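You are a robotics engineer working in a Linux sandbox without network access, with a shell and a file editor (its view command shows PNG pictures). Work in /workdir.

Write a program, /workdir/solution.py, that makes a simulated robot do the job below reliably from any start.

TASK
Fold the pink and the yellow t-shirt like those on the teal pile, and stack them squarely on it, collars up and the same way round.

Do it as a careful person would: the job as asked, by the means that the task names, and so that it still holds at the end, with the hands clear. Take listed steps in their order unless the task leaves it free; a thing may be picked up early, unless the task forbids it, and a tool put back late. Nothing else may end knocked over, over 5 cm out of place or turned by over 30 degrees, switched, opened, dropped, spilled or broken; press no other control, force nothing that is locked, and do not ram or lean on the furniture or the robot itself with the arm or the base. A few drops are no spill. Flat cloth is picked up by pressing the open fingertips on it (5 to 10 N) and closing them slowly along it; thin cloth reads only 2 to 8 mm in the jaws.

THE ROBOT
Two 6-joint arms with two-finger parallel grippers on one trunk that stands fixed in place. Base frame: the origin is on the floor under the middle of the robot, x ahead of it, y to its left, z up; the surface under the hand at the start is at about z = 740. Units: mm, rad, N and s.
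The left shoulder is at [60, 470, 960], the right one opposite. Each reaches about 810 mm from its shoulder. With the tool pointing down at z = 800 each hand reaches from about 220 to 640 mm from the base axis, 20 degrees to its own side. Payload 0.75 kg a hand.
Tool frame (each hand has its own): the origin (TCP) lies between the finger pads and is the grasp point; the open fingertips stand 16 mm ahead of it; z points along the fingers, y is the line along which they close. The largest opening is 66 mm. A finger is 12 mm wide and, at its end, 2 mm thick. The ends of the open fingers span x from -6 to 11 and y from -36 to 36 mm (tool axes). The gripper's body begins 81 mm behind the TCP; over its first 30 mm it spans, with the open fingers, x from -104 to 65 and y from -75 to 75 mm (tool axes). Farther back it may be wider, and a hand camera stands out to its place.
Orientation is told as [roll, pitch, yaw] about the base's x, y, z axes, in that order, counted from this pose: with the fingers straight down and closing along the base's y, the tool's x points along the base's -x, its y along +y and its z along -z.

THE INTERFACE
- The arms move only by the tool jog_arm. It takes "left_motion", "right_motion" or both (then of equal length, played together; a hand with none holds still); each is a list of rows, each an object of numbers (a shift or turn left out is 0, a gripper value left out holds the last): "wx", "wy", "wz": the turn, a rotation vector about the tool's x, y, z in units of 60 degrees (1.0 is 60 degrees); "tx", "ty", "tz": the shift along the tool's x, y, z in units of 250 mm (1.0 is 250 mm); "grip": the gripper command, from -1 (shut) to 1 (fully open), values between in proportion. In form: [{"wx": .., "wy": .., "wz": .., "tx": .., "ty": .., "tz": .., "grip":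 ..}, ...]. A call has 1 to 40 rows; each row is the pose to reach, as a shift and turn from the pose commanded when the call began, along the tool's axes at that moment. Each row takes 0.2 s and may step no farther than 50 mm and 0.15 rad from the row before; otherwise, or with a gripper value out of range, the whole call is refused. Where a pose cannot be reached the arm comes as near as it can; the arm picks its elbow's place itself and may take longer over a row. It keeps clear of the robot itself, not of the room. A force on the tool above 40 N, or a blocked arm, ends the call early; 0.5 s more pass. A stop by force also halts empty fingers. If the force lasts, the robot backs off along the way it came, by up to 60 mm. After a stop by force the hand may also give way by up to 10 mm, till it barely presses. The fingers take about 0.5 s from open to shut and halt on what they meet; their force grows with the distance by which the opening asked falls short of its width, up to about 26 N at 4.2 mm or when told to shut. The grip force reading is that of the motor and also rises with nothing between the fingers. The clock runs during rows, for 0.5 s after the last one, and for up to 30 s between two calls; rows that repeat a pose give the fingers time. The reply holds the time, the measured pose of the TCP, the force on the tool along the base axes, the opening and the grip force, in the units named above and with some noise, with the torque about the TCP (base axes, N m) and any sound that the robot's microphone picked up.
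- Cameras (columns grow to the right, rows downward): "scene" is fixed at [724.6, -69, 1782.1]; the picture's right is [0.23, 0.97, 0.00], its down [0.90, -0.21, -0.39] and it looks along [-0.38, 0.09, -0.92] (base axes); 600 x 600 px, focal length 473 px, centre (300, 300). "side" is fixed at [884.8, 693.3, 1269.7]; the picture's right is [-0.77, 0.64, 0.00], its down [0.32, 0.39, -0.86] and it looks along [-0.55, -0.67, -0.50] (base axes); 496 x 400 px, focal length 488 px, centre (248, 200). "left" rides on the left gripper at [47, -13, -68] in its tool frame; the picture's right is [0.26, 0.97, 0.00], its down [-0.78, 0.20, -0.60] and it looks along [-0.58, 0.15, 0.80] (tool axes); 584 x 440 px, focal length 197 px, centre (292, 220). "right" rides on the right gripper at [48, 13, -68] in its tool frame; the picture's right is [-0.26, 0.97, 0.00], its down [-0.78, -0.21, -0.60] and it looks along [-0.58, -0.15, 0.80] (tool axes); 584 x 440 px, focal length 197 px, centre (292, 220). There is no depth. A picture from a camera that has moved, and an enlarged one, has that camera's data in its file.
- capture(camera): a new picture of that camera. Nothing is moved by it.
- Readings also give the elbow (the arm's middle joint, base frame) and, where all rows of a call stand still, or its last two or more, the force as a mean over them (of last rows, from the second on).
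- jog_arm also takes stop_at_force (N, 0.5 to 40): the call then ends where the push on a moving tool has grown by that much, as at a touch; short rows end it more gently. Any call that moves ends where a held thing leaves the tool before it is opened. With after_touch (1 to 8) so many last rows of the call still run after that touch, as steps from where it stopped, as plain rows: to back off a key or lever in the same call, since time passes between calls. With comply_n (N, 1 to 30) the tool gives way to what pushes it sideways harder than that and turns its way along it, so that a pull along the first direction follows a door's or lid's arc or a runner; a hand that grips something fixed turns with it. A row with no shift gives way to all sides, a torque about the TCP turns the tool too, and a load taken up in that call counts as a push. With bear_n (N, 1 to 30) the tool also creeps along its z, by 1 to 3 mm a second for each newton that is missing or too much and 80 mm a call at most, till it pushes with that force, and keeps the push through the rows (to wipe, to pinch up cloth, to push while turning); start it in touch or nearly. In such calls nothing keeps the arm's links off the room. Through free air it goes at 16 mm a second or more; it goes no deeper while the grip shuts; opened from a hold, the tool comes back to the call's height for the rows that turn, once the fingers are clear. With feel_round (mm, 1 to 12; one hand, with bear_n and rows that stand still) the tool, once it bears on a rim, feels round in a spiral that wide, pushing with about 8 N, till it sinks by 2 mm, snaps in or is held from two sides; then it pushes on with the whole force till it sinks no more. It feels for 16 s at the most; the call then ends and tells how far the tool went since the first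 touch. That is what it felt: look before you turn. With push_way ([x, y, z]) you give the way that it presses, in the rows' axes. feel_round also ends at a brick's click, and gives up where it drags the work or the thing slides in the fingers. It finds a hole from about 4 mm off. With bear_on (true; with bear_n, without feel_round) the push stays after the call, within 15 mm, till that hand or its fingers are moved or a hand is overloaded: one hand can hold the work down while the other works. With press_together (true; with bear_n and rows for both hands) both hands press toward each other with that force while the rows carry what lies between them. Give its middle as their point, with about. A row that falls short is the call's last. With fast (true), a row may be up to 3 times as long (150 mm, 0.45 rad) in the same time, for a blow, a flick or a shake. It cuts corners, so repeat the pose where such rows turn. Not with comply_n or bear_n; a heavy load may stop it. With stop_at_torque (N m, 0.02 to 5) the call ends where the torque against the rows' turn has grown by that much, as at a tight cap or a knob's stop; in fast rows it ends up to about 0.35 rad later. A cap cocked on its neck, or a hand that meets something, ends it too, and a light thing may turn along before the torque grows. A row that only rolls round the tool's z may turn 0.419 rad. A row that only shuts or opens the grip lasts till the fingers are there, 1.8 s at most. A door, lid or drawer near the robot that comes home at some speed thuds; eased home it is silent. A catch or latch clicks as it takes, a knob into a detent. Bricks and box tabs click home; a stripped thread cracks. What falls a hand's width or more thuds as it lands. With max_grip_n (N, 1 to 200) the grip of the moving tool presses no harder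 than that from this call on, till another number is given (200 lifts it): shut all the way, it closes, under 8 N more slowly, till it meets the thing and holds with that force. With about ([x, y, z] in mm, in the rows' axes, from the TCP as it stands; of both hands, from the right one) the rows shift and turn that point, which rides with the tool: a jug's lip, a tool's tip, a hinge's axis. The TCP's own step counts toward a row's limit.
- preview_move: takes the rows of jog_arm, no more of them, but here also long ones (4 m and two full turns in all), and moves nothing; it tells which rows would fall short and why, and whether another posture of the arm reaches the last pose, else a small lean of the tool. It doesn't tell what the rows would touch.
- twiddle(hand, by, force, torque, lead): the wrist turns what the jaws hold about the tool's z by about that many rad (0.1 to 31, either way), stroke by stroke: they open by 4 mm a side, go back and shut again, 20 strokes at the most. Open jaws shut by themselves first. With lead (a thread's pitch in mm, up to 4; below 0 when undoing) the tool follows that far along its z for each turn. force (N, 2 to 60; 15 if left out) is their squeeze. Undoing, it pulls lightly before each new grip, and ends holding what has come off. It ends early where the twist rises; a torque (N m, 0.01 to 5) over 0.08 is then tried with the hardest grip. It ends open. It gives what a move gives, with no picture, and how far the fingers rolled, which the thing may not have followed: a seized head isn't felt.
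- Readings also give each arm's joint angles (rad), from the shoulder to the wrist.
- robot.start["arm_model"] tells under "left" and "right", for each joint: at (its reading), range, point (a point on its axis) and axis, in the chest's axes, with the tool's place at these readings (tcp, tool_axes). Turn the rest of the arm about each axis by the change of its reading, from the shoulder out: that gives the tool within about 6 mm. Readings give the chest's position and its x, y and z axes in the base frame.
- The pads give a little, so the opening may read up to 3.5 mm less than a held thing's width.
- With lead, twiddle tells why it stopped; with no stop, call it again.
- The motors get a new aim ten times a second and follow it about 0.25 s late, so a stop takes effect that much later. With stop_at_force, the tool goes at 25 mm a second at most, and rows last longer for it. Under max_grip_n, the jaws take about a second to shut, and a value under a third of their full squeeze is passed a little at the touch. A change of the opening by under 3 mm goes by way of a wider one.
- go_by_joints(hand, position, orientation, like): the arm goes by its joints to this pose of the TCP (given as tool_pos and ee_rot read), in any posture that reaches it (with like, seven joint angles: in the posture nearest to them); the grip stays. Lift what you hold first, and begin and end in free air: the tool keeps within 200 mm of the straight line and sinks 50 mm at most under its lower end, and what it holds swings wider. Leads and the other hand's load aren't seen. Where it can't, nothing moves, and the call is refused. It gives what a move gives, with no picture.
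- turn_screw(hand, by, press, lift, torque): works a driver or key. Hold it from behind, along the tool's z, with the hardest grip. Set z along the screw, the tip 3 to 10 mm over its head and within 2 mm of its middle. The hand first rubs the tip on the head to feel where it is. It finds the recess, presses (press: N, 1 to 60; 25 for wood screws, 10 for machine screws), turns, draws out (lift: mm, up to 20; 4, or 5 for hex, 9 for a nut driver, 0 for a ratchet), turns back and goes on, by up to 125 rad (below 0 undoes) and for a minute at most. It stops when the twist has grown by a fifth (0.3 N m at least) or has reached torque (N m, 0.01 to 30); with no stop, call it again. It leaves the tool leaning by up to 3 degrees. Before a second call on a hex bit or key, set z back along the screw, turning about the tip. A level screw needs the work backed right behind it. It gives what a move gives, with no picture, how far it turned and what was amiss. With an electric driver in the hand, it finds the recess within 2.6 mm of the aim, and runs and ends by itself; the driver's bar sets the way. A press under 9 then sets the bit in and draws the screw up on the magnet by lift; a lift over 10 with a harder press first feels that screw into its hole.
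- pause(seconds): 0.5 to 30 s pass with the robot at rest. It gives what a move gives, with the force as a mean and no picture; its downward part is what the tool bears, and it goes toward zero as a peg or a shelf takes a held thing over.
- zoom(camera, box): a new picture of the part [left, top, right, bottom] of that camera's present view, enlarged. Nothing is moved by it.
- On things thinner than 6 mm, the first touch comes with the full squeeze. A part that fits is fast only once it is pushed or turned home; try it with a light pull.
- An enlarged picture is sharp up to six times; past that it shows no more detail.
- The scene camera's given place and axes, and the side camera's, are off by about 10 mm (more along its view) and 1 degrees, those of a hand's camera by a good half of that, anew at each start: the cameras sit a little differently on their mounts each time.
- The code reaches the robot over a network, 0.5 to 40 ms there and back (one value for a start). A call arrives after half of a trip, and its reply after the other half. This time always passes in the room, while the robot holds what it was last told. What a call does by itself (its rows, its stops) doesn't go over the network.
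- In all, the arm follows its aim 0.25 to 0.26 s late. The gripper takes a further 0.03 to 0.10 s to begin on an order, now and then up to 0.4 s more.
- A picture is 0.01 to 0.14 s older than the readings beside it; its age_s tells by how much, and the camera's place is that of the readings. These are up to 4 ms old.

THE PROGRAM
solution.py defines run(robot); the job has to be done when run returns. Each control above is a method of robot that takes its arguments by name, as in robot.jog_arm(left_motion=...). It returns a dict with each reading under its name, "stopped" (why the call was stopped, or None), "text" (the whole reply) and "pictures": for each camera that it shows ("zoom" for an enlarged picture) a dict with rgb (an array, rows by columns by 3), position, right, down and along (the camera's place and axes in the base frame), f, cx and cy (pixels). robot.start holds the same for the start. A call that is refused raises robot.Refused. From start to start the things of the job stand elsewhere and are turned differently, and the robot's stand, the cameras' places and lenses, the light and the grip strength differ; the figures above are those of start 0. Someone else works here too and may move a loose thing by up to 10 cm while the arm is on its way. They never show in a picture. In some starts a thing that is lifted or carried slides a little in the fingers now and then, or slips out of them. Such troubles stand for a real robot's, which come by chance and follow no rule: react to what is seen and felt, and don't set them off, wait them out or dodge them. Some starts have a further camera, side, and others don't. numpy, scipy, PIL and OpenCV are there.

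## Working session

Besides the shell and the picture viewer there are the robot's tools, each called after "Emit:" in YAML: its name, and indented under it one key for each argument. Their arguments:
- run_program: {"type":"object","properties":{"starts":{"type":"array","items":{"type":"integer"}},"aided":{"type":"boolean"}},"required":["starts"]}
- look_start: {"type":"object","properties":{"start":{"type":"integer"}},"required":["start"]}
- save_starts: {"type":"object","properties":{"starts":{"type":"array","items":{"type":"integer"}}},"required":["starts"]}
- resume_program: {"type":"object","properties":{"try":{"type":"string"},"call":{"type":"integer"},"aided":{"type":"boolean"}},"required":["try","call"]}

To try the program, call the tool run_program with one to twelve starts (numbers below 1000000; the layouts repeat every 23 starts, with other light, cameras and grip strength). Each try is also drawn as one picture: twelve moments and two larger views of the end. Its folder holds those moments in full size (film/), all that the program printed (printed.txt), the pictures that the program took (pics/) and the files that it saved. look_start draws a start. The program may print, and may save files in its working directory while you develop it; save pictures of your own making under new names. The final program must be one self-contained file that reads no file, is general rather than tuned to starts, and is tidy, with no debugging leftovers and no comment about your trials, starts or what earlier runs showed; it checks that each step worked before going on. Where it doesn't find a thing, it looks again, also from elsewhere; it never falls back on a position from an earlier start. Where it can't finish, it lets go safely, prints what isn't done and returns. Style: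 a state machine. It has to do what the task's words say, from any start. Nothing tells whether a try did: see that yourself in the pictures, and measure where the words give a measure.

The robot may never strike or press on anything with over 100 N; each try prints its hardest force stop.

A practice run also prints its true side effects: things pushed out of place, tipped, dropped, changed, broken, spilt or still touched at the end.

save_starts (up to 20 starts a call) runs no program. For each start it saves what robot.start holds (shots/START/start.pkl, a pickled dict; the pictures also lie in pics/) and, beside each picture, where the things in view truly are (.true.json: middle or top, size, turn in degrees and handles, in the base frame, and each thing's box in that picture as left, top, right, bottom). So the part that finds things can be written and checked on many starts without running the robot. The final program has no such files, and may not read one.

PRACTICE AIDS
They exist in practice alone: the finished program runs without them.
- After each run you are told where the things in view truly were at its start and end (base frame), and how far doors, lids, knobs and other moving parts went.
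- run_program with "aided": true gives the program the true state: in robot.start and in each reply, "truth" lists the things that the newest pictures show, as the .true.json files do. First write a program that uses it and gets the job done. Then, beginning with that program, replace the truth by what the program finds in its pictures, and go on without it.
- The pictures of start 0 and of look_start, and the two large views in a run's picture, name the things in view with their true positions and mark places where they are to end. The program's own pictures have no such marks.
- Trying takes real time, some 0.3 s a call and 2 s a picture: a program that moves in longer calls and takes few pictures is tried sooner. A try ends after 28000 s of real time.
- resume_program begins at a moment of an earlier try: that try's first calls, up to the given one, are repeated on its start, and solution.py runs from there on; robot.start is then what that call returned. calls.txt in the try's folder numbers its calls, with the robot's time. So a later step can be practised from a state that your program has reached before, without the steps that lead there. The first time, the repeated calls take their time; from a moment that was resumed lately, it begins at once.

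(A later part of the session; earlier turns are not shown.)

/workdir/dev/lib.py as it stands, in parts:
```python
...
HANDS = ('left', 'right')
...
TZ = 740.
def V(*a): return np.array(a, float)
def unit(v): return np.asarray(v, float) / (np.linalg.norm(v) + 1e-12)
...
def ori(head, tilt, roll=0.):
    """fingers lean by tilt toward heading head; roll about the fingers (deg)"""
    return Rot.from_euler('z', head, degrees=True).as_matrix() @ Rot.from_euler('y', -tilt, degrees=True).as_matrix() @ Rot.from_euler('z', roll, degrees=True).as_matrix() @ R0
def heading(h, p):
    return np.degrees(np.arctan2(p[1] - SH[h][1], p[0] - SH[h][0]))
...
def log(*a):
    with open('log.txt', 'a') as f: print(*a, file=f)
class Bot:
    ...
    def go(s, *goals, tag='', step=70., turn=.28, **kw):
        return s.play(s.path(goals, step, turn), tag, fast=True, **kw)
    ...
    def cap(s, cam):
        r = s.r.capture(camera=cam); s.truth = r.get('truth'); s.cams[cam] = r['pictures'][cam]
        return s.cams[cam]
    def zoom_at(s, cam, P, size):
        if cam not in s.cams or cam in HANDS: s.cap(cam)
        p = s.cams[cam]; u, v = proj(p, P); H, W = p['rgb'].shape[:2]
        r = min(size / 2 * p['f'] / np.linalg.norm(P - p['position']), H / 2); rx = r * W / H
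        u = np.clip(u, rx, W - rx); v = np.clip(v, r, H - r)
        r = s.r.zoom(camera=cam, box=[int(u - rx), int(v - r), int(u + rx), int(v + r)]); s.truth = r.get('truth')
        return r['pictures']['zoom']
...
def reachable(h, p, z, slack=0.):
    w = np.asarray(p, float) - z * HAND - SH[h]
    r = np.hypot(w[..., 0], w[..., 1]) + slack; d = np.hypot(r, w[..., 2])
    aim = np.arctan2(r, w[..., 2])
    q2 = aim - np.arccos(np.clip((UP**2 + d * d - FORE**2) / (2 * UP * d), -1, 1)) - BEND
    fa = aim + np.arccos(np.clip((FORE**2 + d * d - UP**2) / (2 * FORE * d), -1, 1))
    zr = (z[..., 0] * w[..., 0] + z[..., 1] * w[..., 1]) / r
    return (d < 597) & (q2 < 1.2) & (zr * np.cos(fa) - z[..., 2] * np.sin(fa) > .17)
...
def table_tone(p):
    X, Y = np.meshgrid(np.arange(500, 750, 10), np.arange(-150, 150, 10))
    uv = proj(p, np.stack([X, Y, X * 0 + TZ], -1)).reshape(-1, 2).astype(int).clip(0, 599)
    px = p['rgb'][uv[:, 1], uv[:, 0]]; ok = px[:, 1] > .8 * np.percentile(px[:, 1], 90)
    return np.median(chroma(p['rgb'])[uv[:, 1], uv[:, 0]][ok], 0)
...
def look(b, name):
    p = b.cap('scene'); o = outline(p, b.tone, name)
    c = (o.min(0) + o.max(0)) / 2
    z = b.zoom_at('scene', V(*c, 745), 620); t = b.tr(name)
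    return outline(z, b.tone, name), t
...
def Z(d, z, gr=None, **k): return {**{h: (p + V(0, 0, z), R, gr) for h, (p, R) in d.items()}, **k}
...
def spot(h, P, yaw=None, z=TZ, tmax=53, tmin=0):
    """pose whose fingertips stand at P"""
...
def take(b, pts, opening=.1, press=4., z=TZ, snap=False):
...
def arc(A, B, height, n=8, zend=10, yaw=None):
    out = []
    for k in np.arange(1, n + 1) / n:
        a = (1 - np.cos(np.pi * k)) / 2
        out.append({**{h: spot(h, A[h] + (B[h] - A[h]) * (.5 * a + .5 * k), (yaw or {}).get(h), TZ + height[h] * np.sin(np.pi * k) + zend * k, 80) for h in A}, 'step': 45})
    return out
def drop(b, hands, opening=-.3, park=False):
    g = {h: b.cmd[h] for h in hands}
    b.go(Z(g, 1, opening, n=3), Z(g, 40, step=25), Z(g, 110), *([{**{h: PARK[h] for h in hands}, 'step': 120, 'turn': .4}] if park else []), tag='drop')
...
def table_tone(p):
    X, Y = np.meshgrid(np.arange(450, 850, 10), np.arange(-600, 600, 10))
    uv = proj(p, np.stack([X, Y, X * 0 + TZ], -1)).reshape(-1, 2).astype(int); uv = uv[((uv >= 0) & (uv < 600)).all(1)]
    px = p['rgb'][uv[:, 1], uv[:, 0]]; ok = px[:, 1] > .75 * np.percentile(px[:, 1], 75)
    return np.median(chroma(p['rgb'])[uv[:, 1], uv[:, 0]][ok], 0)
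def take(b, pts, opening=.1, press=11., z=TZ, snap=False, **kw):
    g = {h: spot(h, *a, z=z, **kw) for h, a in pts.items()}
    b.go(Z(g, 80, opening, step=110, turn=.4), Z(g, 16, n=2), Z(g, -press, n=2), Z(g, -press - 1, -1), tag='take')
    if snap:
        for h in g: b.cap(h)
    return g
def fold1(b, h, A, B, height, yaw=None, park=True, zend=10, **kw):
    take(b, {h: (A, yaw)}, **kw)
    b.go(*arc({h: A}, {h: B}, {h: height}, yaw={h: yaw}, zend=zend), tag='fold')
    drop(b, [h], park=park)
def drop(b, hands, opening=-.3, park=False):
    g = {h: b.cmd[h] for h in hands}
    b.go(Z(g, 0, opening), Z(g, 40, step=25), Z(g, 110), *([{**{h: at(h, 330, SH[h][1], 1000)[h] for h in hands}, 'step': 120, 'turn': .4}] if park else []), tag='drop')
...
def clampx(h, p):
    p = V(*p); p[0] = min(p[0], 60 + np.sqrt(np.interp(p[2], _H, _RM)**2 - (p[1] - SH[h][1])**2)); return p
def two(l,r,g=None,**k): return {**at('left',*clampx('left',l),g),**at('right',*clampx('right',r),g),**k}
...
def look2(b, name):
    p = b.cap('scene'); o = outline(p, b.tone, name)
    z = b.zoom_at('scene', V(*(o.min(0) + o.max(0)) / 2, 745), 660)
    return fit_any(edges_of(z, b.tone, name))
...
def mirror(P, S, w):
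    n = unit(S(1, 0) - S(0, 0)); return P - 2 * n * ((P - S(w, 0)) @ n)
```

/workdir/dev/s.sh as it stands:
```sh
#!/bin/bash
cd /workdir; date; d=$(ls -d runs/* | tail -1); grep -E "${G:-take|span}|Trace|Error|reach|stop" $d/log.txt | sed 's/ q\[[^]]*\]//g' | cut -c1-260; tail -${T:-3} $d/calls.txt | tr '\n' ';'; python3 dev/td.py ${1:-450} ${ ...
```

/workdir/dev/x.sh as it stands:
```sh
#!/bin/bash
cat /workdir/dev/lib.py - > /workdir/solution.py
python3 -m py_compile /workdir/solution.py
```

View /workdir/view/t.png

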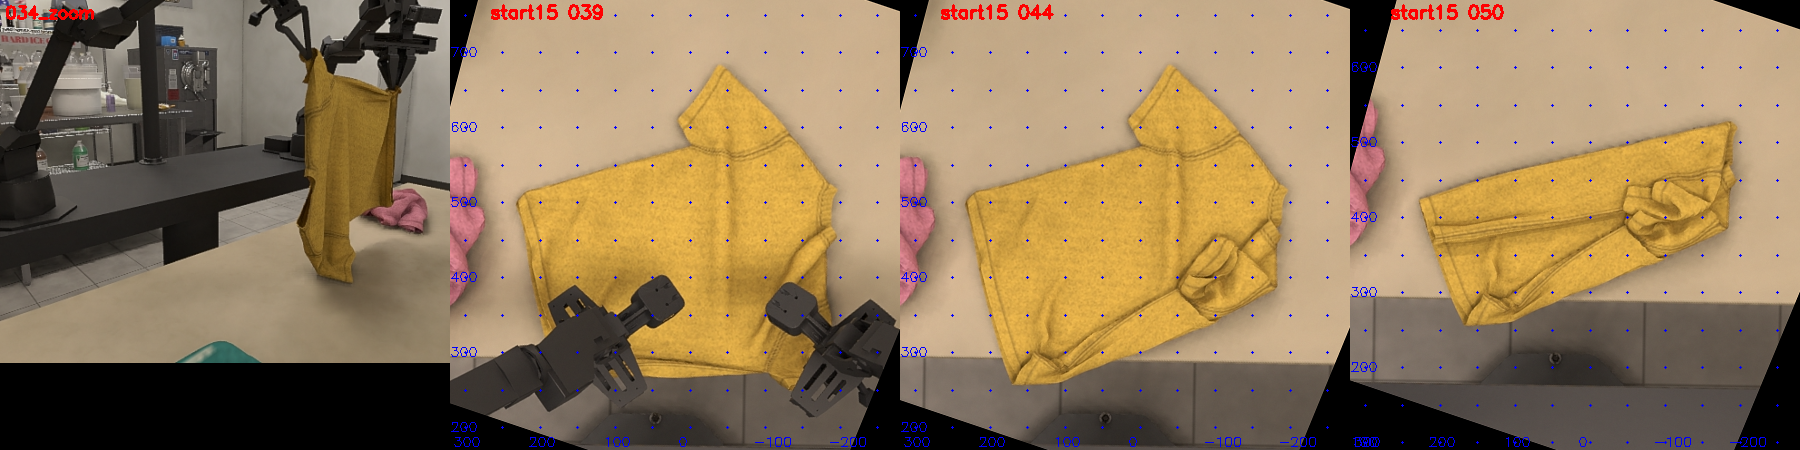

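```bash
cd /workdir && cat runs/021_start15/calls.txt | tail -14 | tr '\n' ';'; cat >> dev/lib.py <<'E'
def relay(b, S, hem, sh, xend, L, yc=-20, release=True):
    sg = np.sign((S(1, 0) - S(0, 0))[0]); P, Q = S(sg * hem[0], hem[1]), S(sg * sh[0], sh[1]); d = np.linalg.norm(P - Q)
    A = dict(zip(HANDS, (P, Q) if P[1] > Q[1] else (Q, P)))
    g = take(b, {h: (A[h], 90) for h in HANDS}, snap=True)
    w = d / 2 - 6; T = lambda x, z, **k: two((x, yc + w, TZ + z), (x, yc - w, TZ + z), **k)
    x1 = min(xend + L + 70, clampx('left', (900, yc + w, TZ + L + 45))[0])
    b.go(Z(g, 50), T(x1 - 80, L), T(x1, L + 45), {'n': 3}, T(x1 - 45, L + 5, step=50), T(xend + 55, 75, step=55), {**{h: spot(h, (xend, yc + s * (w + 4)), 90, TZ + 6) for h, s in zip(HANDS, (1, -1))}, 'step': 40}, tag='lay')
    if release: drop(b, HANDS, park=True)
E
dev/x.sh <<'E'
@guard
def run(robot):
    b=Bot(robot); b.tone=table_tone(b.cap('scene')); name='yellow'
    S=look2(b,name)
    relay(b,S,(142,414),(125,52),320,365)
    S=look2(b,name)
    relay(b,S,(95,418),(95,36),350,335)
    S=look2(b,name); sg=np.sign((S(1,0)-S(0,0))[0])
    A={'left':S(sg*140,412),'right':S(sg*205,115)}; B={h:mirror(A[h],S,sg*95) for h in HANDS}
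    take(b,{h:(A[h],) for h in HANDS})
    b.go(*arc(A,B,{h:.42*np.linalg.norm(A[h]-B[h]) for h in HANDS},zend=16),tag='fold')
    drop(b,HANDS,park=True); look(b,name)
E
```

```text
23 54.8 s zoom;24 54.8 s capture;25 60.0 s jog_arm;26 60.1 s capture;27 60.2 s zoom;28 62.7 s jog_arm;29 65.4 s jog_arm;30 65.4 s capture;31 65.5 s zoom;32 69.1 s jog_arm;33 71.6 s jog_arm;34 74.2 s jog_arm;35 74.2 s capture;36 74.3 s zoom;
```

Emit:
resume_program:
  try: "021_start15"
  call: 29

```text
start 15: the program ran to its end; ended at 102 s after 22 calls; force stops 0; side effects: none; picture: runs/022_start15/film.png
truly, at the start (base frame, mm): pink t-shirt middle [441.0, 371.0, 766.0], its own corners (two of the hem, then the upper outer ends) [[460.0, 367.0, 741.0], [418.0, 419.0, 741.0], [392.0, 452.0, 745.0], [516.0, 306.0, 741.0]], the middle of its top edge [426.0, 485.0, 741.0], 24% lying open; yellow t-shirt middle [434.0, -359.0, 766.0], its own corners (two of the hem, then the upper outer ends) [[421.0, -346.0, 741.0], [427.0, -413.0, 741.0], [432.0, -454.0, 745.0], [406.0, -264.0, 741.0]], the middle of its top edge [386.0, -463.0, 741.0], 24% lying open
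truly, at the end (base frame, mm): pink t-shirt middle [441.0, 371.0, 766.0], its own corners (two of the hem, then the upper outer ends) [[460.0, 367.0, 741.0], [418.0, 419.0, 741.0], [392.0, 452.0, 745.0], [516.0, 306.0, 741.0]], the middle of its top edge [426.0, 485.0, 741.0], 24% lying open; yellow t-shirt middle [425.0, -29.0, 750.0], its own corners (two of the hem, then the upper outer ends) [[416.0, 185.0, 746.0], [446.0, 188.0, 757.0], [436.0, -148.0, 760.0], [478.0, -160.0, 746.0]], the middle of its top edge [440.0, -216.0, 742.0], 42% lying open; folded teal t-shirt middle [695.0, -445.0, 771.0], turned -89.0 degrees; folded teal t-shirt middle [705.0, -441.0, 750.0], turned -91.0 degrees
```

```bash
cd /workdir && G="take|fit|lay" dev/s.sh 400
```

```text
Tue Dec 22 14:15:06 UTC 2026
fit [415.4  -7.3] 285.5 0.61
[7|68.7] take(10) l:[503.9 220.1 756.9] e[ 3.5 -4.2 12.9] a0.8 F[-8.8  5.  15.1] w2.4 r:[ 590.1 -124.4  760.6] e[ 5.5  4.6 15. ] a1.4 F[ 0.3 -0.1  9.5] w2.3  
[34|74.7] lay(26) l:[326.9 156.9 767.6] e[ 4.9 -2.3  5.6] a0.9 F[ 2.4 -1.3  3.3] w2.3 r:[ 326.4 -194.6  768.3] e[4.4 4.6 6.3] a1.2 F[2.6 0.9 3.3] w1.8  
fit [434.2 -49.7] 262.3 0.67
[46|80.2] take(9) l:[562.2 135.8 757.1] e[ 3.7 -4.9 13. ] a1.3 F[-3.3  2.  11.2] w2.7 r:[ 509.2 -235.1  757.2] e[ 2.5  2.7 13.2] a1.2 F[-10.6  -6.3  14.5] w2.1  
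[70|85.9] lay(25) l:[356.9 165.2 767.2] e[ 4.9 -3.8  5.2] a0.9 F[ 2.7 -1.7  2. ] w2.2 r:[ 356.8 -205.3  768.7] e[4.8 3.7 6.7] a1.4 F[3.3 1.2 3.4] w1.9  
fit [427.1 -24.8] 272.3 0.64
[86|91.8] take(10) l:[565.4 174.4 757.3] e[ 4.5 -4.2 13.3] a1.1 F[-4.8  2.6 10.8] w2.8 r:[ 642.8 -109.9  763.1] e[ 5.1  3.5 15.8] a1.6 F[-16.4  -9.4  10.1] w3.3  
49 101.5 s jog_arm;50 101.5 s capture;51 101.6 s zoom;
```

View /workdir/view/t.png

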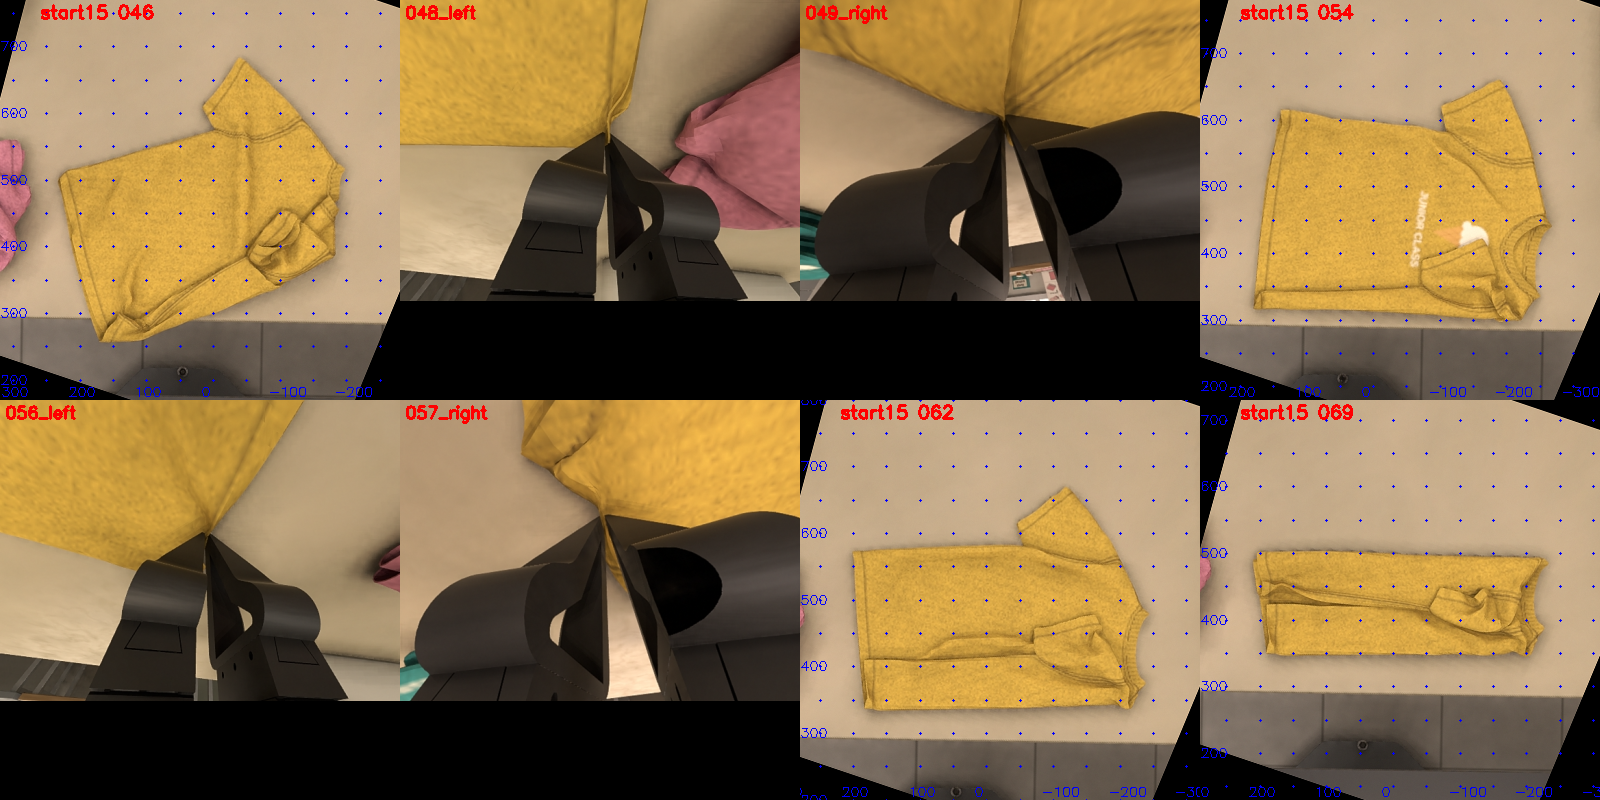

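```bash
cd /workdir
cat runs/022_start15/calls.txt | sed -n 30,42p | tr '\n' ';'
dev/x.sh <<'E'
@guard
def run(robot):
    b=Bot(robot); b.tone=table_tone(b.cap('scene')); name='yellow'
    S=look2(b,name)
    relay(b,S,(106,418),(108,40),350,350,yc=-50)
    S=look2(b,name); sg=np.sign((S(1,0)-S(0,0))[0])
    A={'left':S(sg*140,412),'right':S(sg*205,115)}; B={h:mirror(A[h],S,sg*106) for h in HANDS}
    take(b,{h:(A[h],) for h in HANDS})
    b.go(*arc(A,B,{h:.3*np.linalg.norm(A[h]-B[h]) for h in HANDS},zend=14),tag='fold')
    drop(b,HANDS,park=True); O,t=look(b,name)
    u=unit(S(0,1)-S(0,0)); s=(O-S(0,0))@u; mid=np.abs((O-S(0,0))@unit(S(1,0)-S(0,0)))<15
    fold1(b,'right',S(0,s[mid].max()-10),S(0,s.min()+25),110,90,zend=20); look(b,name)
E
```

```text
30 65.4 s capture;31 65.5 s capture;32 65.5 s zoom;33 68.7 s jog_arm;34 68.7 s capture;35 68.8 s capture;36 74.7 s jog_arm;37 77.1 s jog_arm;38 77.1 s capture;39 77.2 s zoom;40 80.2 s jog_arm;41 80.2 s capture;42 80.3 s capture;
```

Emit:
resume_program:
  try: "022_start15"
  call: 37

```text
start 15: the program ran to its end; ended at 107 s after 20 calls; force stops 0; side effects: none; picture: runs/023_start15/film.png
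truly, at the start (base frame, mm): pink t-shirt middle [441.0, 371.0, 766.0], its own corners (two of the hem, then the upper outer ends) [[460.0, 367.0, 741.0], [418.0, 419.0, 741.0], [392.0, 452.0, 745.0], [516.0, 306.0, 741.0]], the middle of its top edge [426.0, 485.0, 741.0], 24% lying open; yellow t-shirt middle [434.0, -359.0, 766.0], its own corners (two of the hem, then the upper outer ends) [[421.0, -346.0, 741.0], [427.0, -413.0, 741.0], [432.0, -454.0, 745.0], [406.0, -264.0, 741.0]], the middle of its top edge [386.0, -463.0, 741.0], 24% lying open
truly, at the end (base frame, mm): pink t-shirt middle [441.0, 371.0, 766.0], its own corners (two of the hem, then the upper outer ends) [[460.0, 367.0, 741.0], [418.0, 419.0, 741.0], [392.0, 452.0, 745.0], [516.0, 306.0, 741.0]], the middle of its top edge [426.0, 485.0, 741.0], 24% lying open; yellow t-shirt middle [455.0, -131.0, 751.0], its own corners (two of the hem, then the upper outer ends) [[436.0, -104.0, 752.0], [456.0, -101.0, 759.0], [596.0, -154.0, 741.0], [466.0, -199.0, 745.0]], the middle of its top edge [461.0, -268.0, 742.0], 46% lying open; folded teal t-shirt middle [695.0, -445.0, 771.0], turned -89.0 degrees; folded teal t-shirt middle [705.0, -441.0, 750.0], turned -91.0 degrees
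```

```bash
cd /workdir && T=9 dev/s.sh 450
```

```text
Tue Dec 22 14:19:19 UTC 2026
[6|80.5] take(10) l:[573.5 133.7 758.3] e[ 2.9 -5.6 13.8] a0.9 F[-15.7  10.3  12.9] w2.5 r:[ 523.6 -231.9  757.3] e[ 3.5  3.7 13.3] a1.4 F[-8.8 -4.8 14.1] w2.3  
[38|92.5] take(10) l:[581.3 138.5 757.8] e[ 4.1 -5.4 13.3] a1.3 F[-5.8  3.4 11.6] w2.7 r:[ 655.2 -154.7  760.9] e[ 7.6 -6.6 13.8] a1.4 F[-15.1 -10.3  12.2] w0.0  
[58|100.6] take(11) r:[436.6 157.3 764.1] e[ 5.9  4.3 17.6] a1.2 F[ -9.2 -15.8  10.8] w1.8  
49 94.8 s jog_arm;50 97.6 s jog_arm;51 97.6 s capture;52 97.7 s zoom;53 100.6 s jog_arm;54 104.5 s jog_arm;55 106.9 s jog_arm;56 106.9 s capture;57 107.0 s zoom;
```

View /workdir/view/t.png

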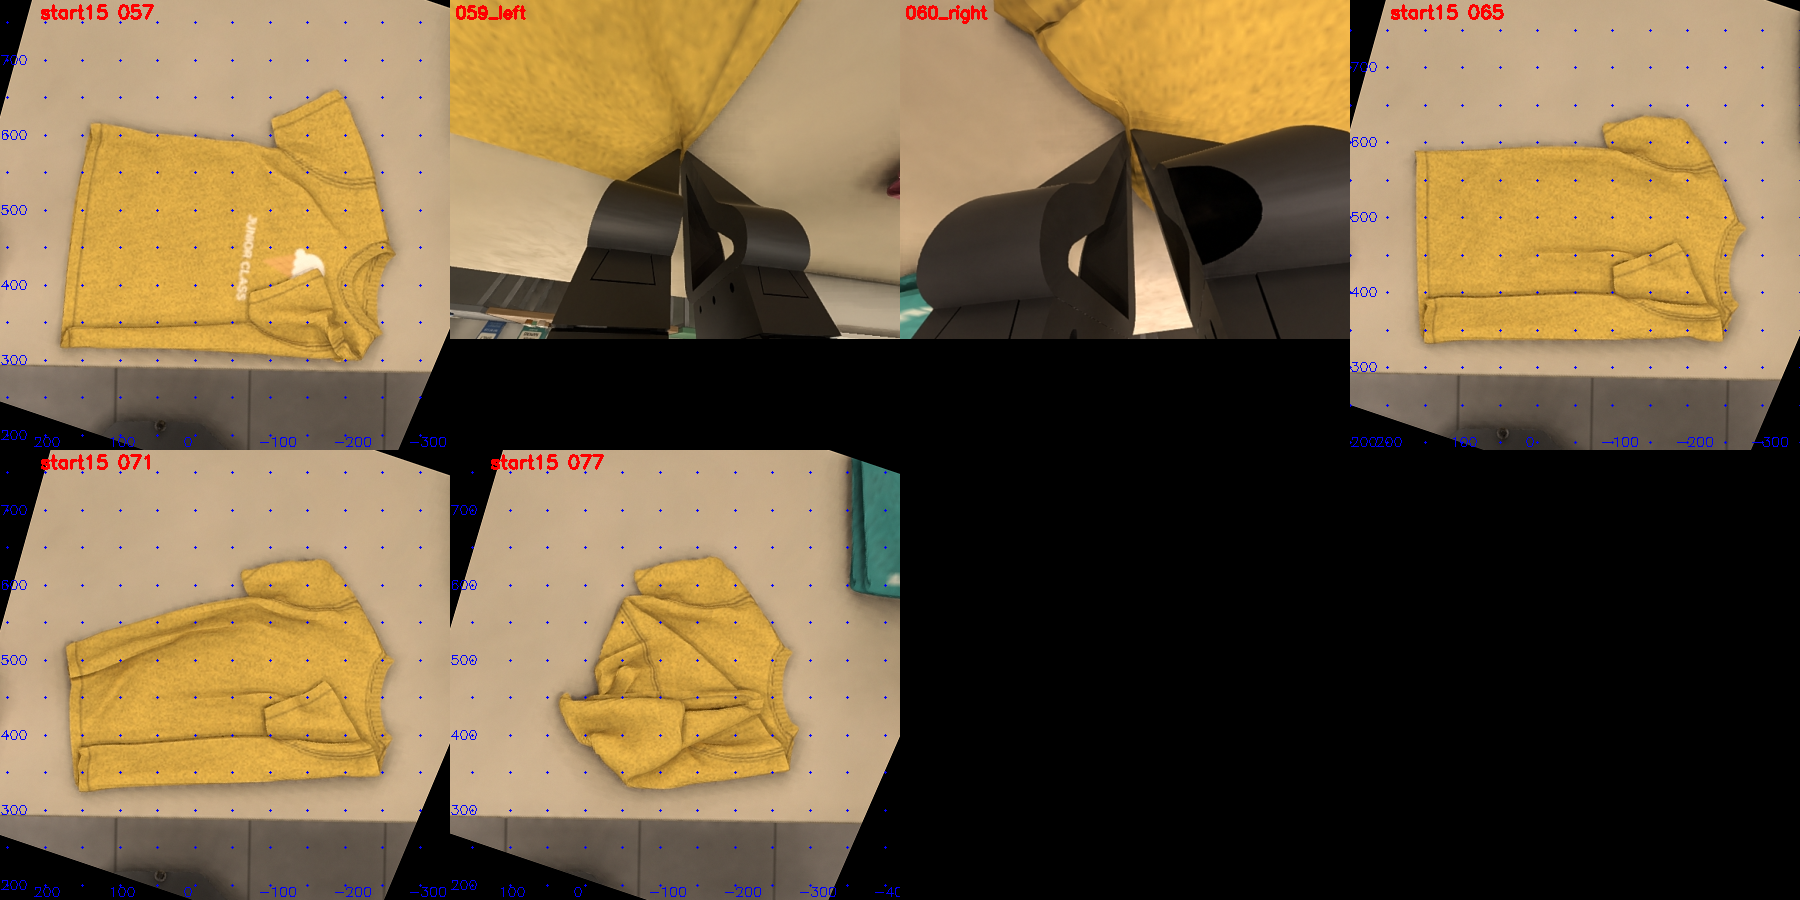

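```bash
cd /workdir && cat runs/023_start15/calls.txt | sed -n 43,48p | tr '\n' ';'
dev/x.sh <<'E'
@guard
def run(robot):
    b=Bot(robot); b.tone=table_tone(b.cap('scene')); name='yellow'
    S=look2(b,name); sg=np.sign((S(1,0)-S(0,0))[0])
    A={'left':S(sg*140,412),'right':V(618,-160)}; B={h:mirror(A[h],S,sg*100) for h in HANDS}
    take(b,{h:(A[h],) for h in HANDS})
    b.go(*arc(A,B,{h:.4*np.linalg.norm(A[h]-B[h]) for h in HANDS},zend=12),tag='fold')
    drop(b,HANDS,park=True); O,t=look(b,name)
    u=unit(S(0,1)-S(0,0)); s=(O-S(0,0))@u; mid=np.abs((O-S(0,0))@unit(S(1,0)-S(0,0)))<15
    A=S(0,s[mid].max()-8); B=S(0,s.min()+25); h='left'
    take(b,{h:(A,90)},snap=True)
    b.go({h:spot(h,A+u*90,90,TZ+15),'step':40},*arc({h:A+u*90},{h:B+u*90},{h:170},yaw={h:90},zend=20)[:4],tag='fold')
    b.zoom_at('side',V(440,0,850),500)
    b.go(*arc({h:A+u*90},{h:B+u*90},{h:170},yaw={h:90},zend=20)[4:],tag='fold')
    drop(b,[h],park=True); look(b,name)
E
```

```text
43 80.6 s capture;44 86.2 s jog_arm;45 88.7 s jog_arm;46 88.7 s capture;47 88.8 s zoom;48 92.5 s jog_arm;
```

Emit:
resume_program:
  try: "023_start15"
  call: 45

```text
start 15: the program ran to its end; ended at 108 s after 17 calls; force stops 0; side effects: none; picture: runs/024_start15/film.png
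truly, at the start (base frame, mm): pink t-shirt middle [441.0, 371.0, 766.0], its own corners (two of the hem, then the upper outer ends) [[460.0, 367.0, 741.0], [418.0, 419.0, 741.0], [392.0, 452.0, 745.0], [516.0, 306.0, 741.0]], the middle of its top edge [426.0, 485.0, 741.0], 24% lying open; yellow t-shirt middle [434.0, -359.0, 766.0], its own corners (two of the hem, then the upper outer ends) [[421.0, -346.0, 741.0], [427.0, -413.0, 741.0], [432.0, -454.0, 745.0], [406.0, -264.0, 741.0]], the middle of its top edge [386.0, -463.0, 741.0], 24% lying open
truly, at the end (base frame, mm): pink t-shirt middle [441.0, 371.0, 766.0], its own corners (two of the hem, then the upper outer ends) [[460.0, 367.0, 741.0], [418.0, 419.0, 741.0], [392.0, 452.0, 745.0], [516.0, 306.0, 741.0]], the middle of its top edge [426.0, 485.0, 741.0], 24% lying open; yellow t-shirt middle [442.0, -48.0, 755.0], its own corners (two of the hem, then the upper outer ends) [[463.0, -19.0, 785.0], [437.0, -8.0, 759.0], [448.0, -100.0, 752.0], [459.0, -113.0, 744.0]], the middle of its top edge [445.0, -181.0, 742.0], 32% lying open; folded teal t-shirt middle [695.0, -445.0, 771.0], turned -89.0 degrees; folded teal t-shirt middle [705.0, -441.0, 750.0], turned -91.0 degrees
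```

```bash
cd /workdir && T=14 dev/s.sh 400 5
```

```text
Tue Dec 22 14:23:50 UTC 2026
[8|92.0] take(10) l:[582.  138.1 758.1] e[ 5.  -5.7 13.6] a1.5 F[12.1 -8.1 11. ] w2.3 r:[ 625.7 -150.2  762.3] e[ 2.3  6.8 15.9] a1.6 F[-15.7  -7.9  11.8] w4.1  
[36|100.0] take(9) l:[438.  149.4 757.3] e[ 2.5 -5.5 13.3] a1.3 F[-8.5  7.  14. ] w1.8  
49 92.0 s jog_arm;50 94.4 s jog_arm;51 97.0 s jog_arm;52 97.0 s capture;53 97.1 s zoom;54 100.0 s jog_arm;55 100.0 s capture;56 102.8 s jog_arm;57 102.8 s capture;58 102.9 s zoom;59 105.1 s jog_arm;60 108.2 s jog_arm;61 108.2 s capture;62 108.3 s zoom;
```

View /workdir/view/t.png

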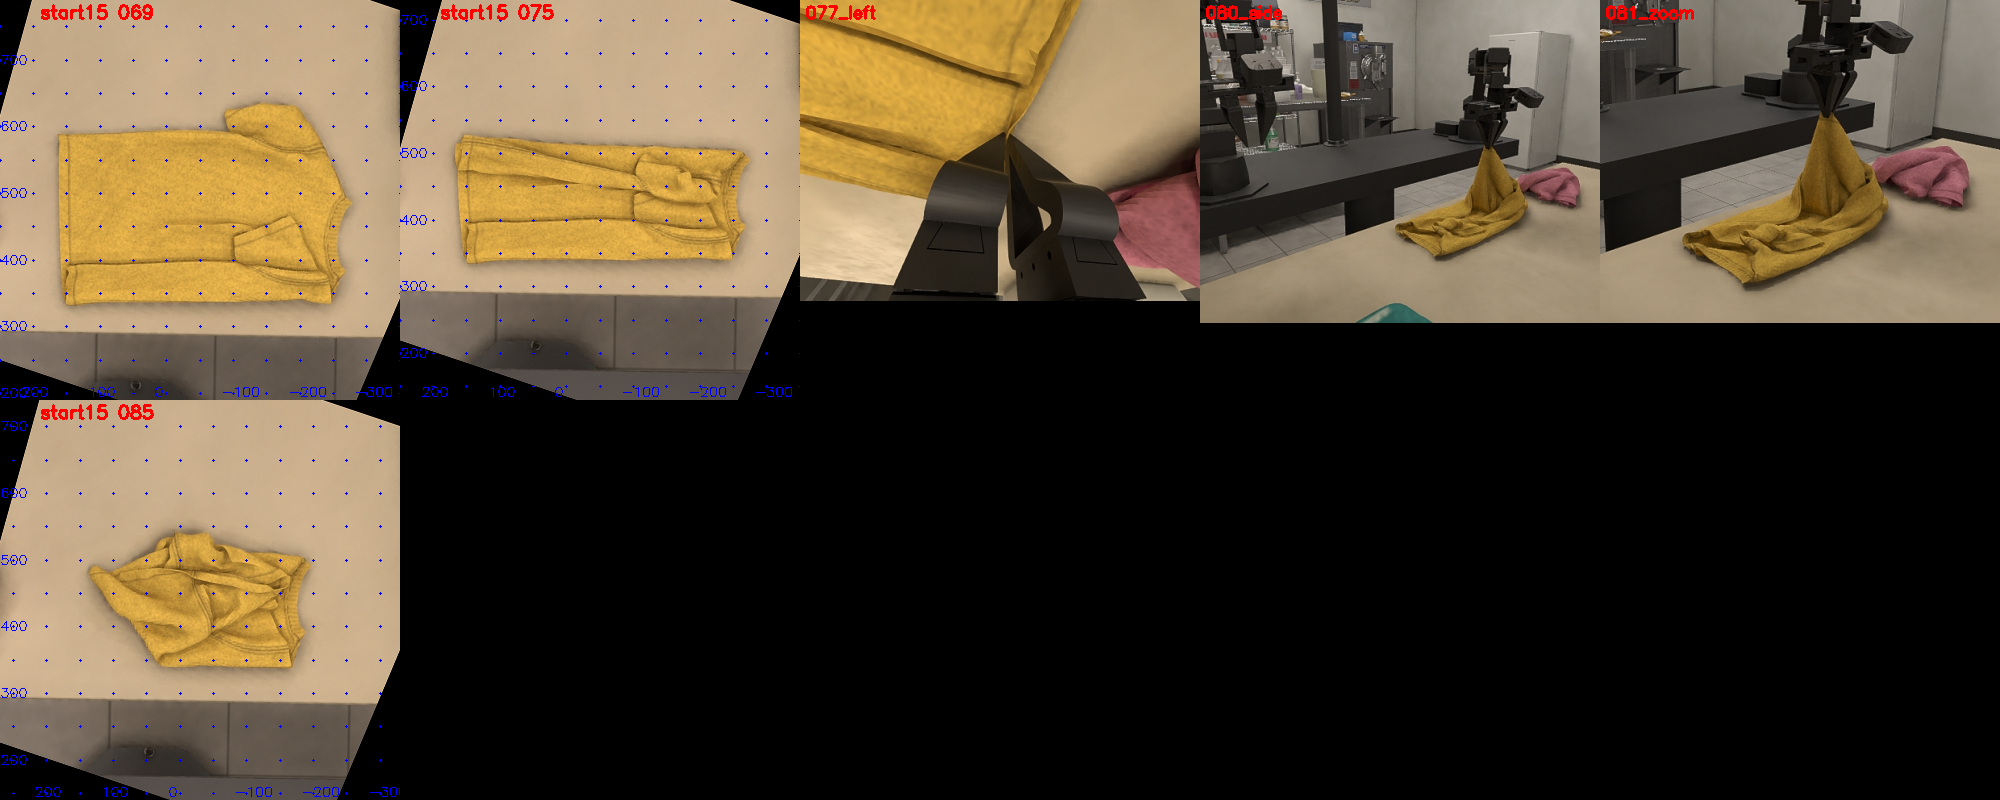

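```bash
cd /workdir
cat >> dev/lib.py <<'E'
def pose(h, P, hd, tilt):
    R = ori(hd, tilt); return V(*P) - R @ V(np.interp(tilt, [0, 15], [2, 11]), 0, 16), R
def spot2(h, P, hd0, tmin, z=TZ):
    """least tilt >= tmin, heading as near hd0 as reach allows"""
    tmax = np.interp(z, [TZ + 5, TZ + 80], [52, 100]); hr = heading(h, P)
    for k in np.linspace(0, 1, 11):
        for tilt in np.arange(tmin, tmax + 1, 2):
            p, R = pose(h, (*P[:2], z), hd0 + k * (hr - hd0), tilt)
            if reachable(h, p, R[:, 2], 3): return p, R
    log('SPOT2 unreachable', h, P, z); return p, R
def grab(b, g, opening=.1, press=11., snap=True):
    b.go(Z(g, 80, opening, step=110, turn=.4), Z(g, 25, n=2), Z(g, -press, n=2), Z(g, -press - 1, -1), tag='take')
    if snap:
        for h in g: b.cap(h)
E
dev/x.sh <<'E'
@guard
def run(robot):
    b=Bot(robot); b.tone=table_tone(b.cap('scene')); name='yellow'
    P=lambda y,z,xn=355,xf=508,**k:{'right':spot2('right',(xn,y-5),75,46,TZ+z),'left':spot2('left',(xf,y+5),-70,30,TZ+z),**k}
    grab(b,P(136,0),.3)
    b.go(P(165,40),P(190,150),P(190,230),tag='lift'); b.zoom_at('side',V(440,50,880),600)
    O,t=look(b,name); yc=O[:,1].min()+25; log('span',yc)
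    b.go(*[P(yc+205-205*np.sin(a),190*np.cos(a)+18*np.sin(a),360,495,step=45) for a in np.radians([0,20,40,60,75,90])],tag='fold')
    b.zoom_at('side',V(440,0,850),500)
    drop(b,HANDS,park=True); look(b,name)
E
```

```text
(no output)
```

Emit:
resume_program:
  try: "024_start15"
  call: 51

```text
start 15: the program ran to its end; ended at 113 s after 14 calls; force stops 0; side effects: none; picture: runs/025_start15/film.png
truly, at the start (base frame, mm): pink t-shirt middle [441.0, 371.0, 766.0], its own corners (two of the hem, then the upper outer ends) [[460.0, 367.0, 741.0], [418.0, 419.0, 741.0], [392.0, 452.0, 745.0], [516.0, 306.0, 741.0]], the middle of its top edge [426.0, 485.0, 741.0], 24% lying open; yellow t-shirt middle [434.0, -359.0, 766.0], its own corners (two of the hem, then the upper outer ends) [[421.0, -346.0, 741.0], [427.0, -413.0, 741.0], [432.0, -454.0, 745.0], [406.0, -264.0, 741.0]], the middle of its top edge [386.0, -463.0, 741.0], 24% lying open
truly, at the end (base frame, mm): pink t-shirt middle [441.0, 371.0, 766.0], its own corners (two of the hem, then the upper outer ends) [[460.0, 367.0, 741.0], [418.0, 419.0, 741.0], [392.0, 452.0, 745.0], [516.0, 306.0, 741.0]], the middle of its top edge [426.0, 485.0, 741.0], 24% lying open; yellow t-shirt middle [424.0, -12.0, 756.0], its own corners (two of the hem, then the upper outer ends) [[390.0, -72.0, 771.0], [503.0, -55.0, 794.0], [440.0, -7.0, 752.0], [453.0, -19.0, 744.0]], the middle of its top edge [444.0, -87.0, 742.0], 22% lying open; folded teal t-shirt middle [695.0, -445.0, 771.0], turned -89.0 degrees; folded teal t-shirt middle [705.0, -441.0, 750.0], turned -91.0 degrees
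```

```bash
cd /workdir && sed -i 's/grep -v scene/grep -vE "scene|side"/' dev/s.sh; T=14 dev/s.sh 450 3
```

```text
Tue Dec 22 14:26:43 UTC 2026
SPOT2 unreachable right (355, 131) 740.0
[8|100.5] take(11) l:[510.1 134.7 758.9] e[ 1.6 -4.9 11.5] a1.1 F[-9.7  5.2 13.8] w4.4 r:[360.3 130.5 765.6] e[ 7.9  4.7 19.1] a1.9 F[ -6.  -10.6  10.7] w5.9  
span -72.24985175392555
SPOT2 unreachable right (360, np.float64(-49.78505952973546)) 850.5884572681199
SPOT2 unreachable right (360, np.float64(-70.26464614318456)) 806.5622834426822
SPOT2 unreachable right (360, np.float64(-77.24985175392555)) 758.0
52 97.0 s capture;53 100.5 s jog_arm;54 100.5 s capture;55 100.6 s capture;56 102.3 s jog_arm;57 102.3 s capture;58 102.3 s zoom;59 102.4 s capture;60 102.4 s zoom;61 105.6 s jog_arm;62 105.6 s zoom;63 113.3 s jog_arm;64 113.4 s capture;65 113.5 s zoom;
```

View /workdir/view/t.png

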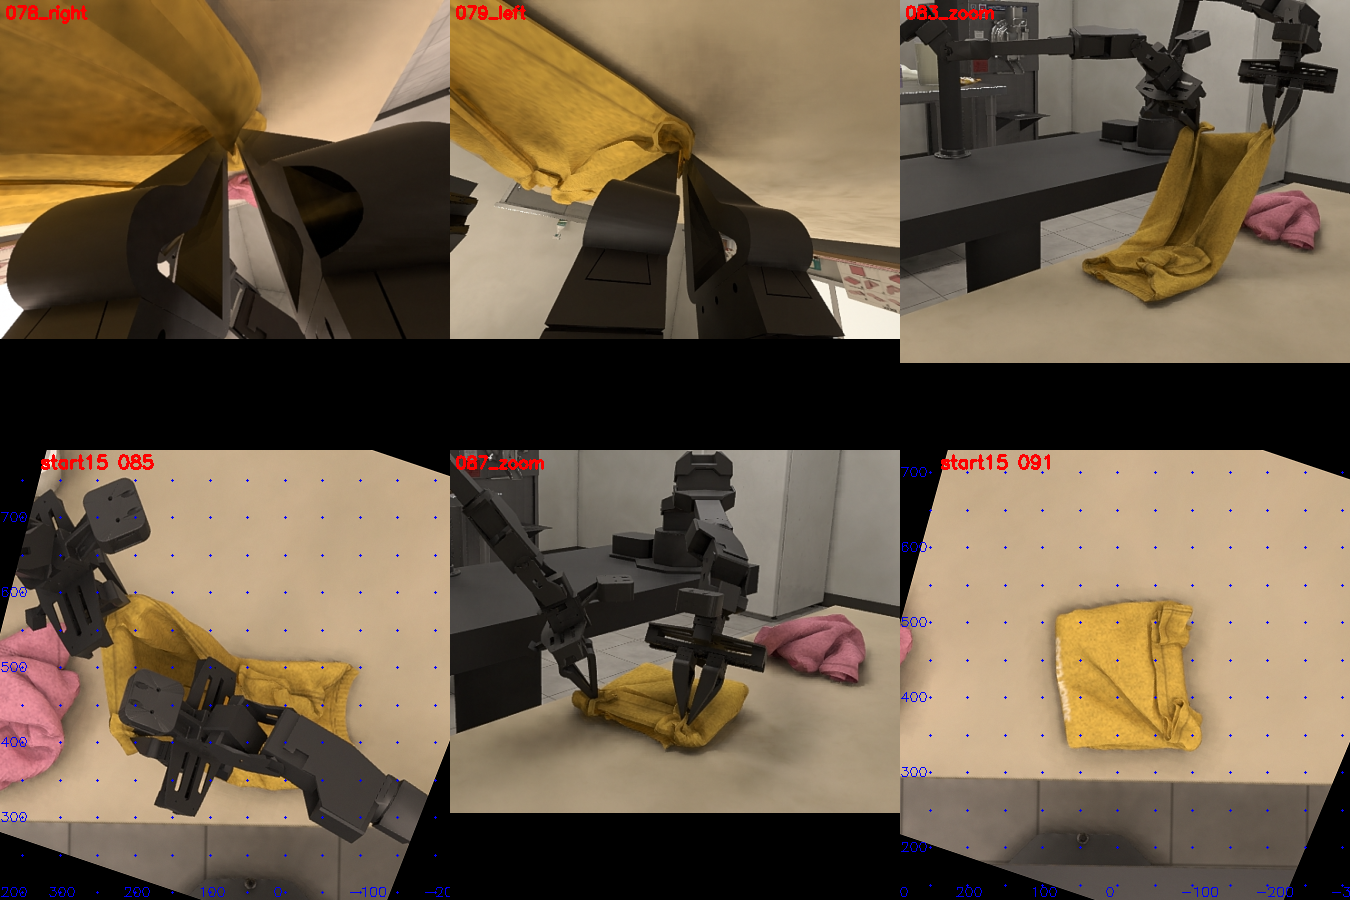

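```bash
cd /workdir
dev/x.sh <<'E'
@guard
def run(robot):
    b=Bot(robot); b.tone=table_tone(b.cap('scene')); name='yellow'; h='right'
    b.go({h:pose(h,(345,-200,950),-30,0)})
    grab(b,{h:pose(h,(342,-15,TZ),-90,0)},.8)
    b.go({h:pose(h,(360,-15,TZ+90),-90,0),'step':45},{h:pose(h,(430,-60,TZ+260),-80,0),'step':55}); b.zoom_at('side',V(430,-60,900),450)
    y=-445
    b.go({h:pose(h,(695,y-110,782+215),0,15)},{'n':3}); b.cap(h); b.zoom_at('scene',V(695,y,850),450)
    b.go(*[{h:pose(h,(695,y+dy,782+z),0,15),'step':35} for dy,z in ((-85,175),(-20,125),(35,65),(65,25),(80,12))],tag='lay'); b.cap(h)
    drop(b,[h],.2,park=True); b.zoom_at('scene',V(695,y,790),400)
E
```

```text
(no output)
```

Emit:
resume_program:
  try: "025_start15"
  call: 63

```text
start 15: the program ran to its end; ended at 129 s after 14 calls; force stops 0; side effects: none; picture: runs/026_start15/film.png
truly, at the start (base frame, mm): pink t-shirt middle [441.0, 371.0, 766.0], its own corners (two of the hem, then the upper outer ends) [[460.0, 367.0, 741.0], [418.0, 419.0, 741.0], [392.0, 452.0, 745.0], [516.0, 306.0, 741.0]], the middle of its top edge [426.0, 485.0, 741.0], 24% lying open; yellow t-shirt middle [434.0, -359.0, 766.0], its own corners (two of the hem, then the upper outer ends) [[421.0, -346.0, 741.0], [427.0, -413.0, 741.0], [432.0, -454.0, 745.0], [406.0, -264.0, 741.0]], the middle of its top edge [386.0, -463.0, 741.0], 24% lying open
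truly, at the end (base frame, mm): pink t-shirt middle [441.0, 371.0, 766.0], its own corners (two of the hem, then the upper outer ends) [[460.0, 367.0, 741.0], [418.0, 419.0, 741.0], [392.0, 452.0, 745.0], [516.0, 306.0, 741.0]], the middle of its top edge [426.0, 485.0, 741.0], 24% lying open; yellow t-shirt middle [700.0, -443.0, 797.0], its own corners (two of the hem, then the upper outer ends) [[819.0, -446.0, 780.0], [744.0, -461.0, 783.0], [622.0, -377.0, 783.0], [721.0, -479.0, 806.0]], the middle of its top edge [769.0, -487.0, 823.0], 26% lying open; folded teal t-shirt middle [695.0, -445.0, 771.0], turned -89.0 degrees; folded teal t-shirt middle [705.0, -441.0, 750.0], turned -91.0 degrees
```

```bash
cd /workdir && T=14 SIZE=400 Z=790 dev/s.sh 450 3
```

```text
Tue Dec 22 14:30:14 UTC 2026
[12|117.6] take(8) r:[348.9 -11.  761.5] e[ 6.9  6.  17.5] a1.9 F[ 0.8 -0.3 13. ] w5.7  
64 113.4 s capture;65 114.8 s jog_arm;66 117.6 s jog_arm;67 117.7 s capture;68 119.8 s jog_arm;69 119.9 s capture;70 119.9 s zoom;71 122.9 s jog_arm;72 122.9 s capture;73 123.0 s zoom;74 125.8 s jog_arm;75 125.8 s capture;76 128.6 s jog_arm;77 128.7 s zoom;
```

View /workdir/view/t.png

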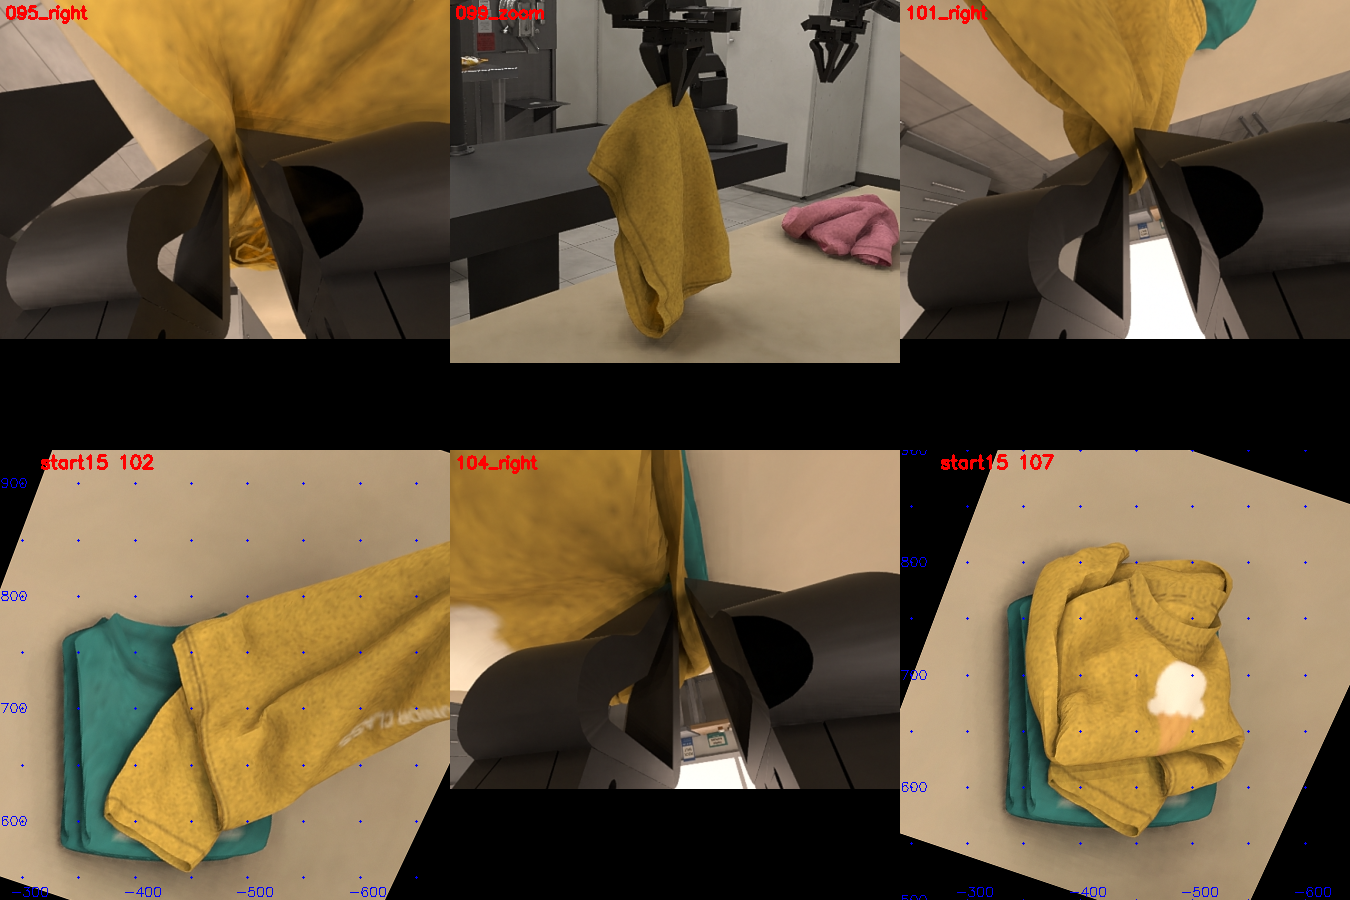

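```bash
cd /workdir && cat > dev/e_tr.py <<'E'
@guard
def run(robot):
    b=Bot(robot); b.tone=table_tone(b.cap('scene')); name='yellow'; h='right'
    grab(b,{h:pose(h,(362,-15,TZ),-90,0)},1,14)
    b.go({h:pose(h,(360,-15,TZ+90),-90,0),'step':45}); b.zoom_at('side',V(400,-20,790),350); b.zoom_at('scene',V(400,-20,790),350)
    b.go({h:pose(h,(430,-60,TZ+260),-80,0),'step':55}); b.zoom_at('side',V(430,-60,900),450)
    y=-445
    b.go({h:pose(h,(695,y-110,782+215),0,15)},{'n':3}); b.zoom_at('scene',V(695,y,850),450)
    b.go(*[{h:pose(h,(695,y+dy,782+z),0,15),'step':35} for dy,z in ((-85,175),(-20,125),(35,65),(65,25),(75,12))],tag='lay')
    drop(b,[h],.2,park=True); b.zoom_at('scene',V(695,y,790),400)
E
dev/x.sh < dev/e_tr.py
```

```text
(no output)
```

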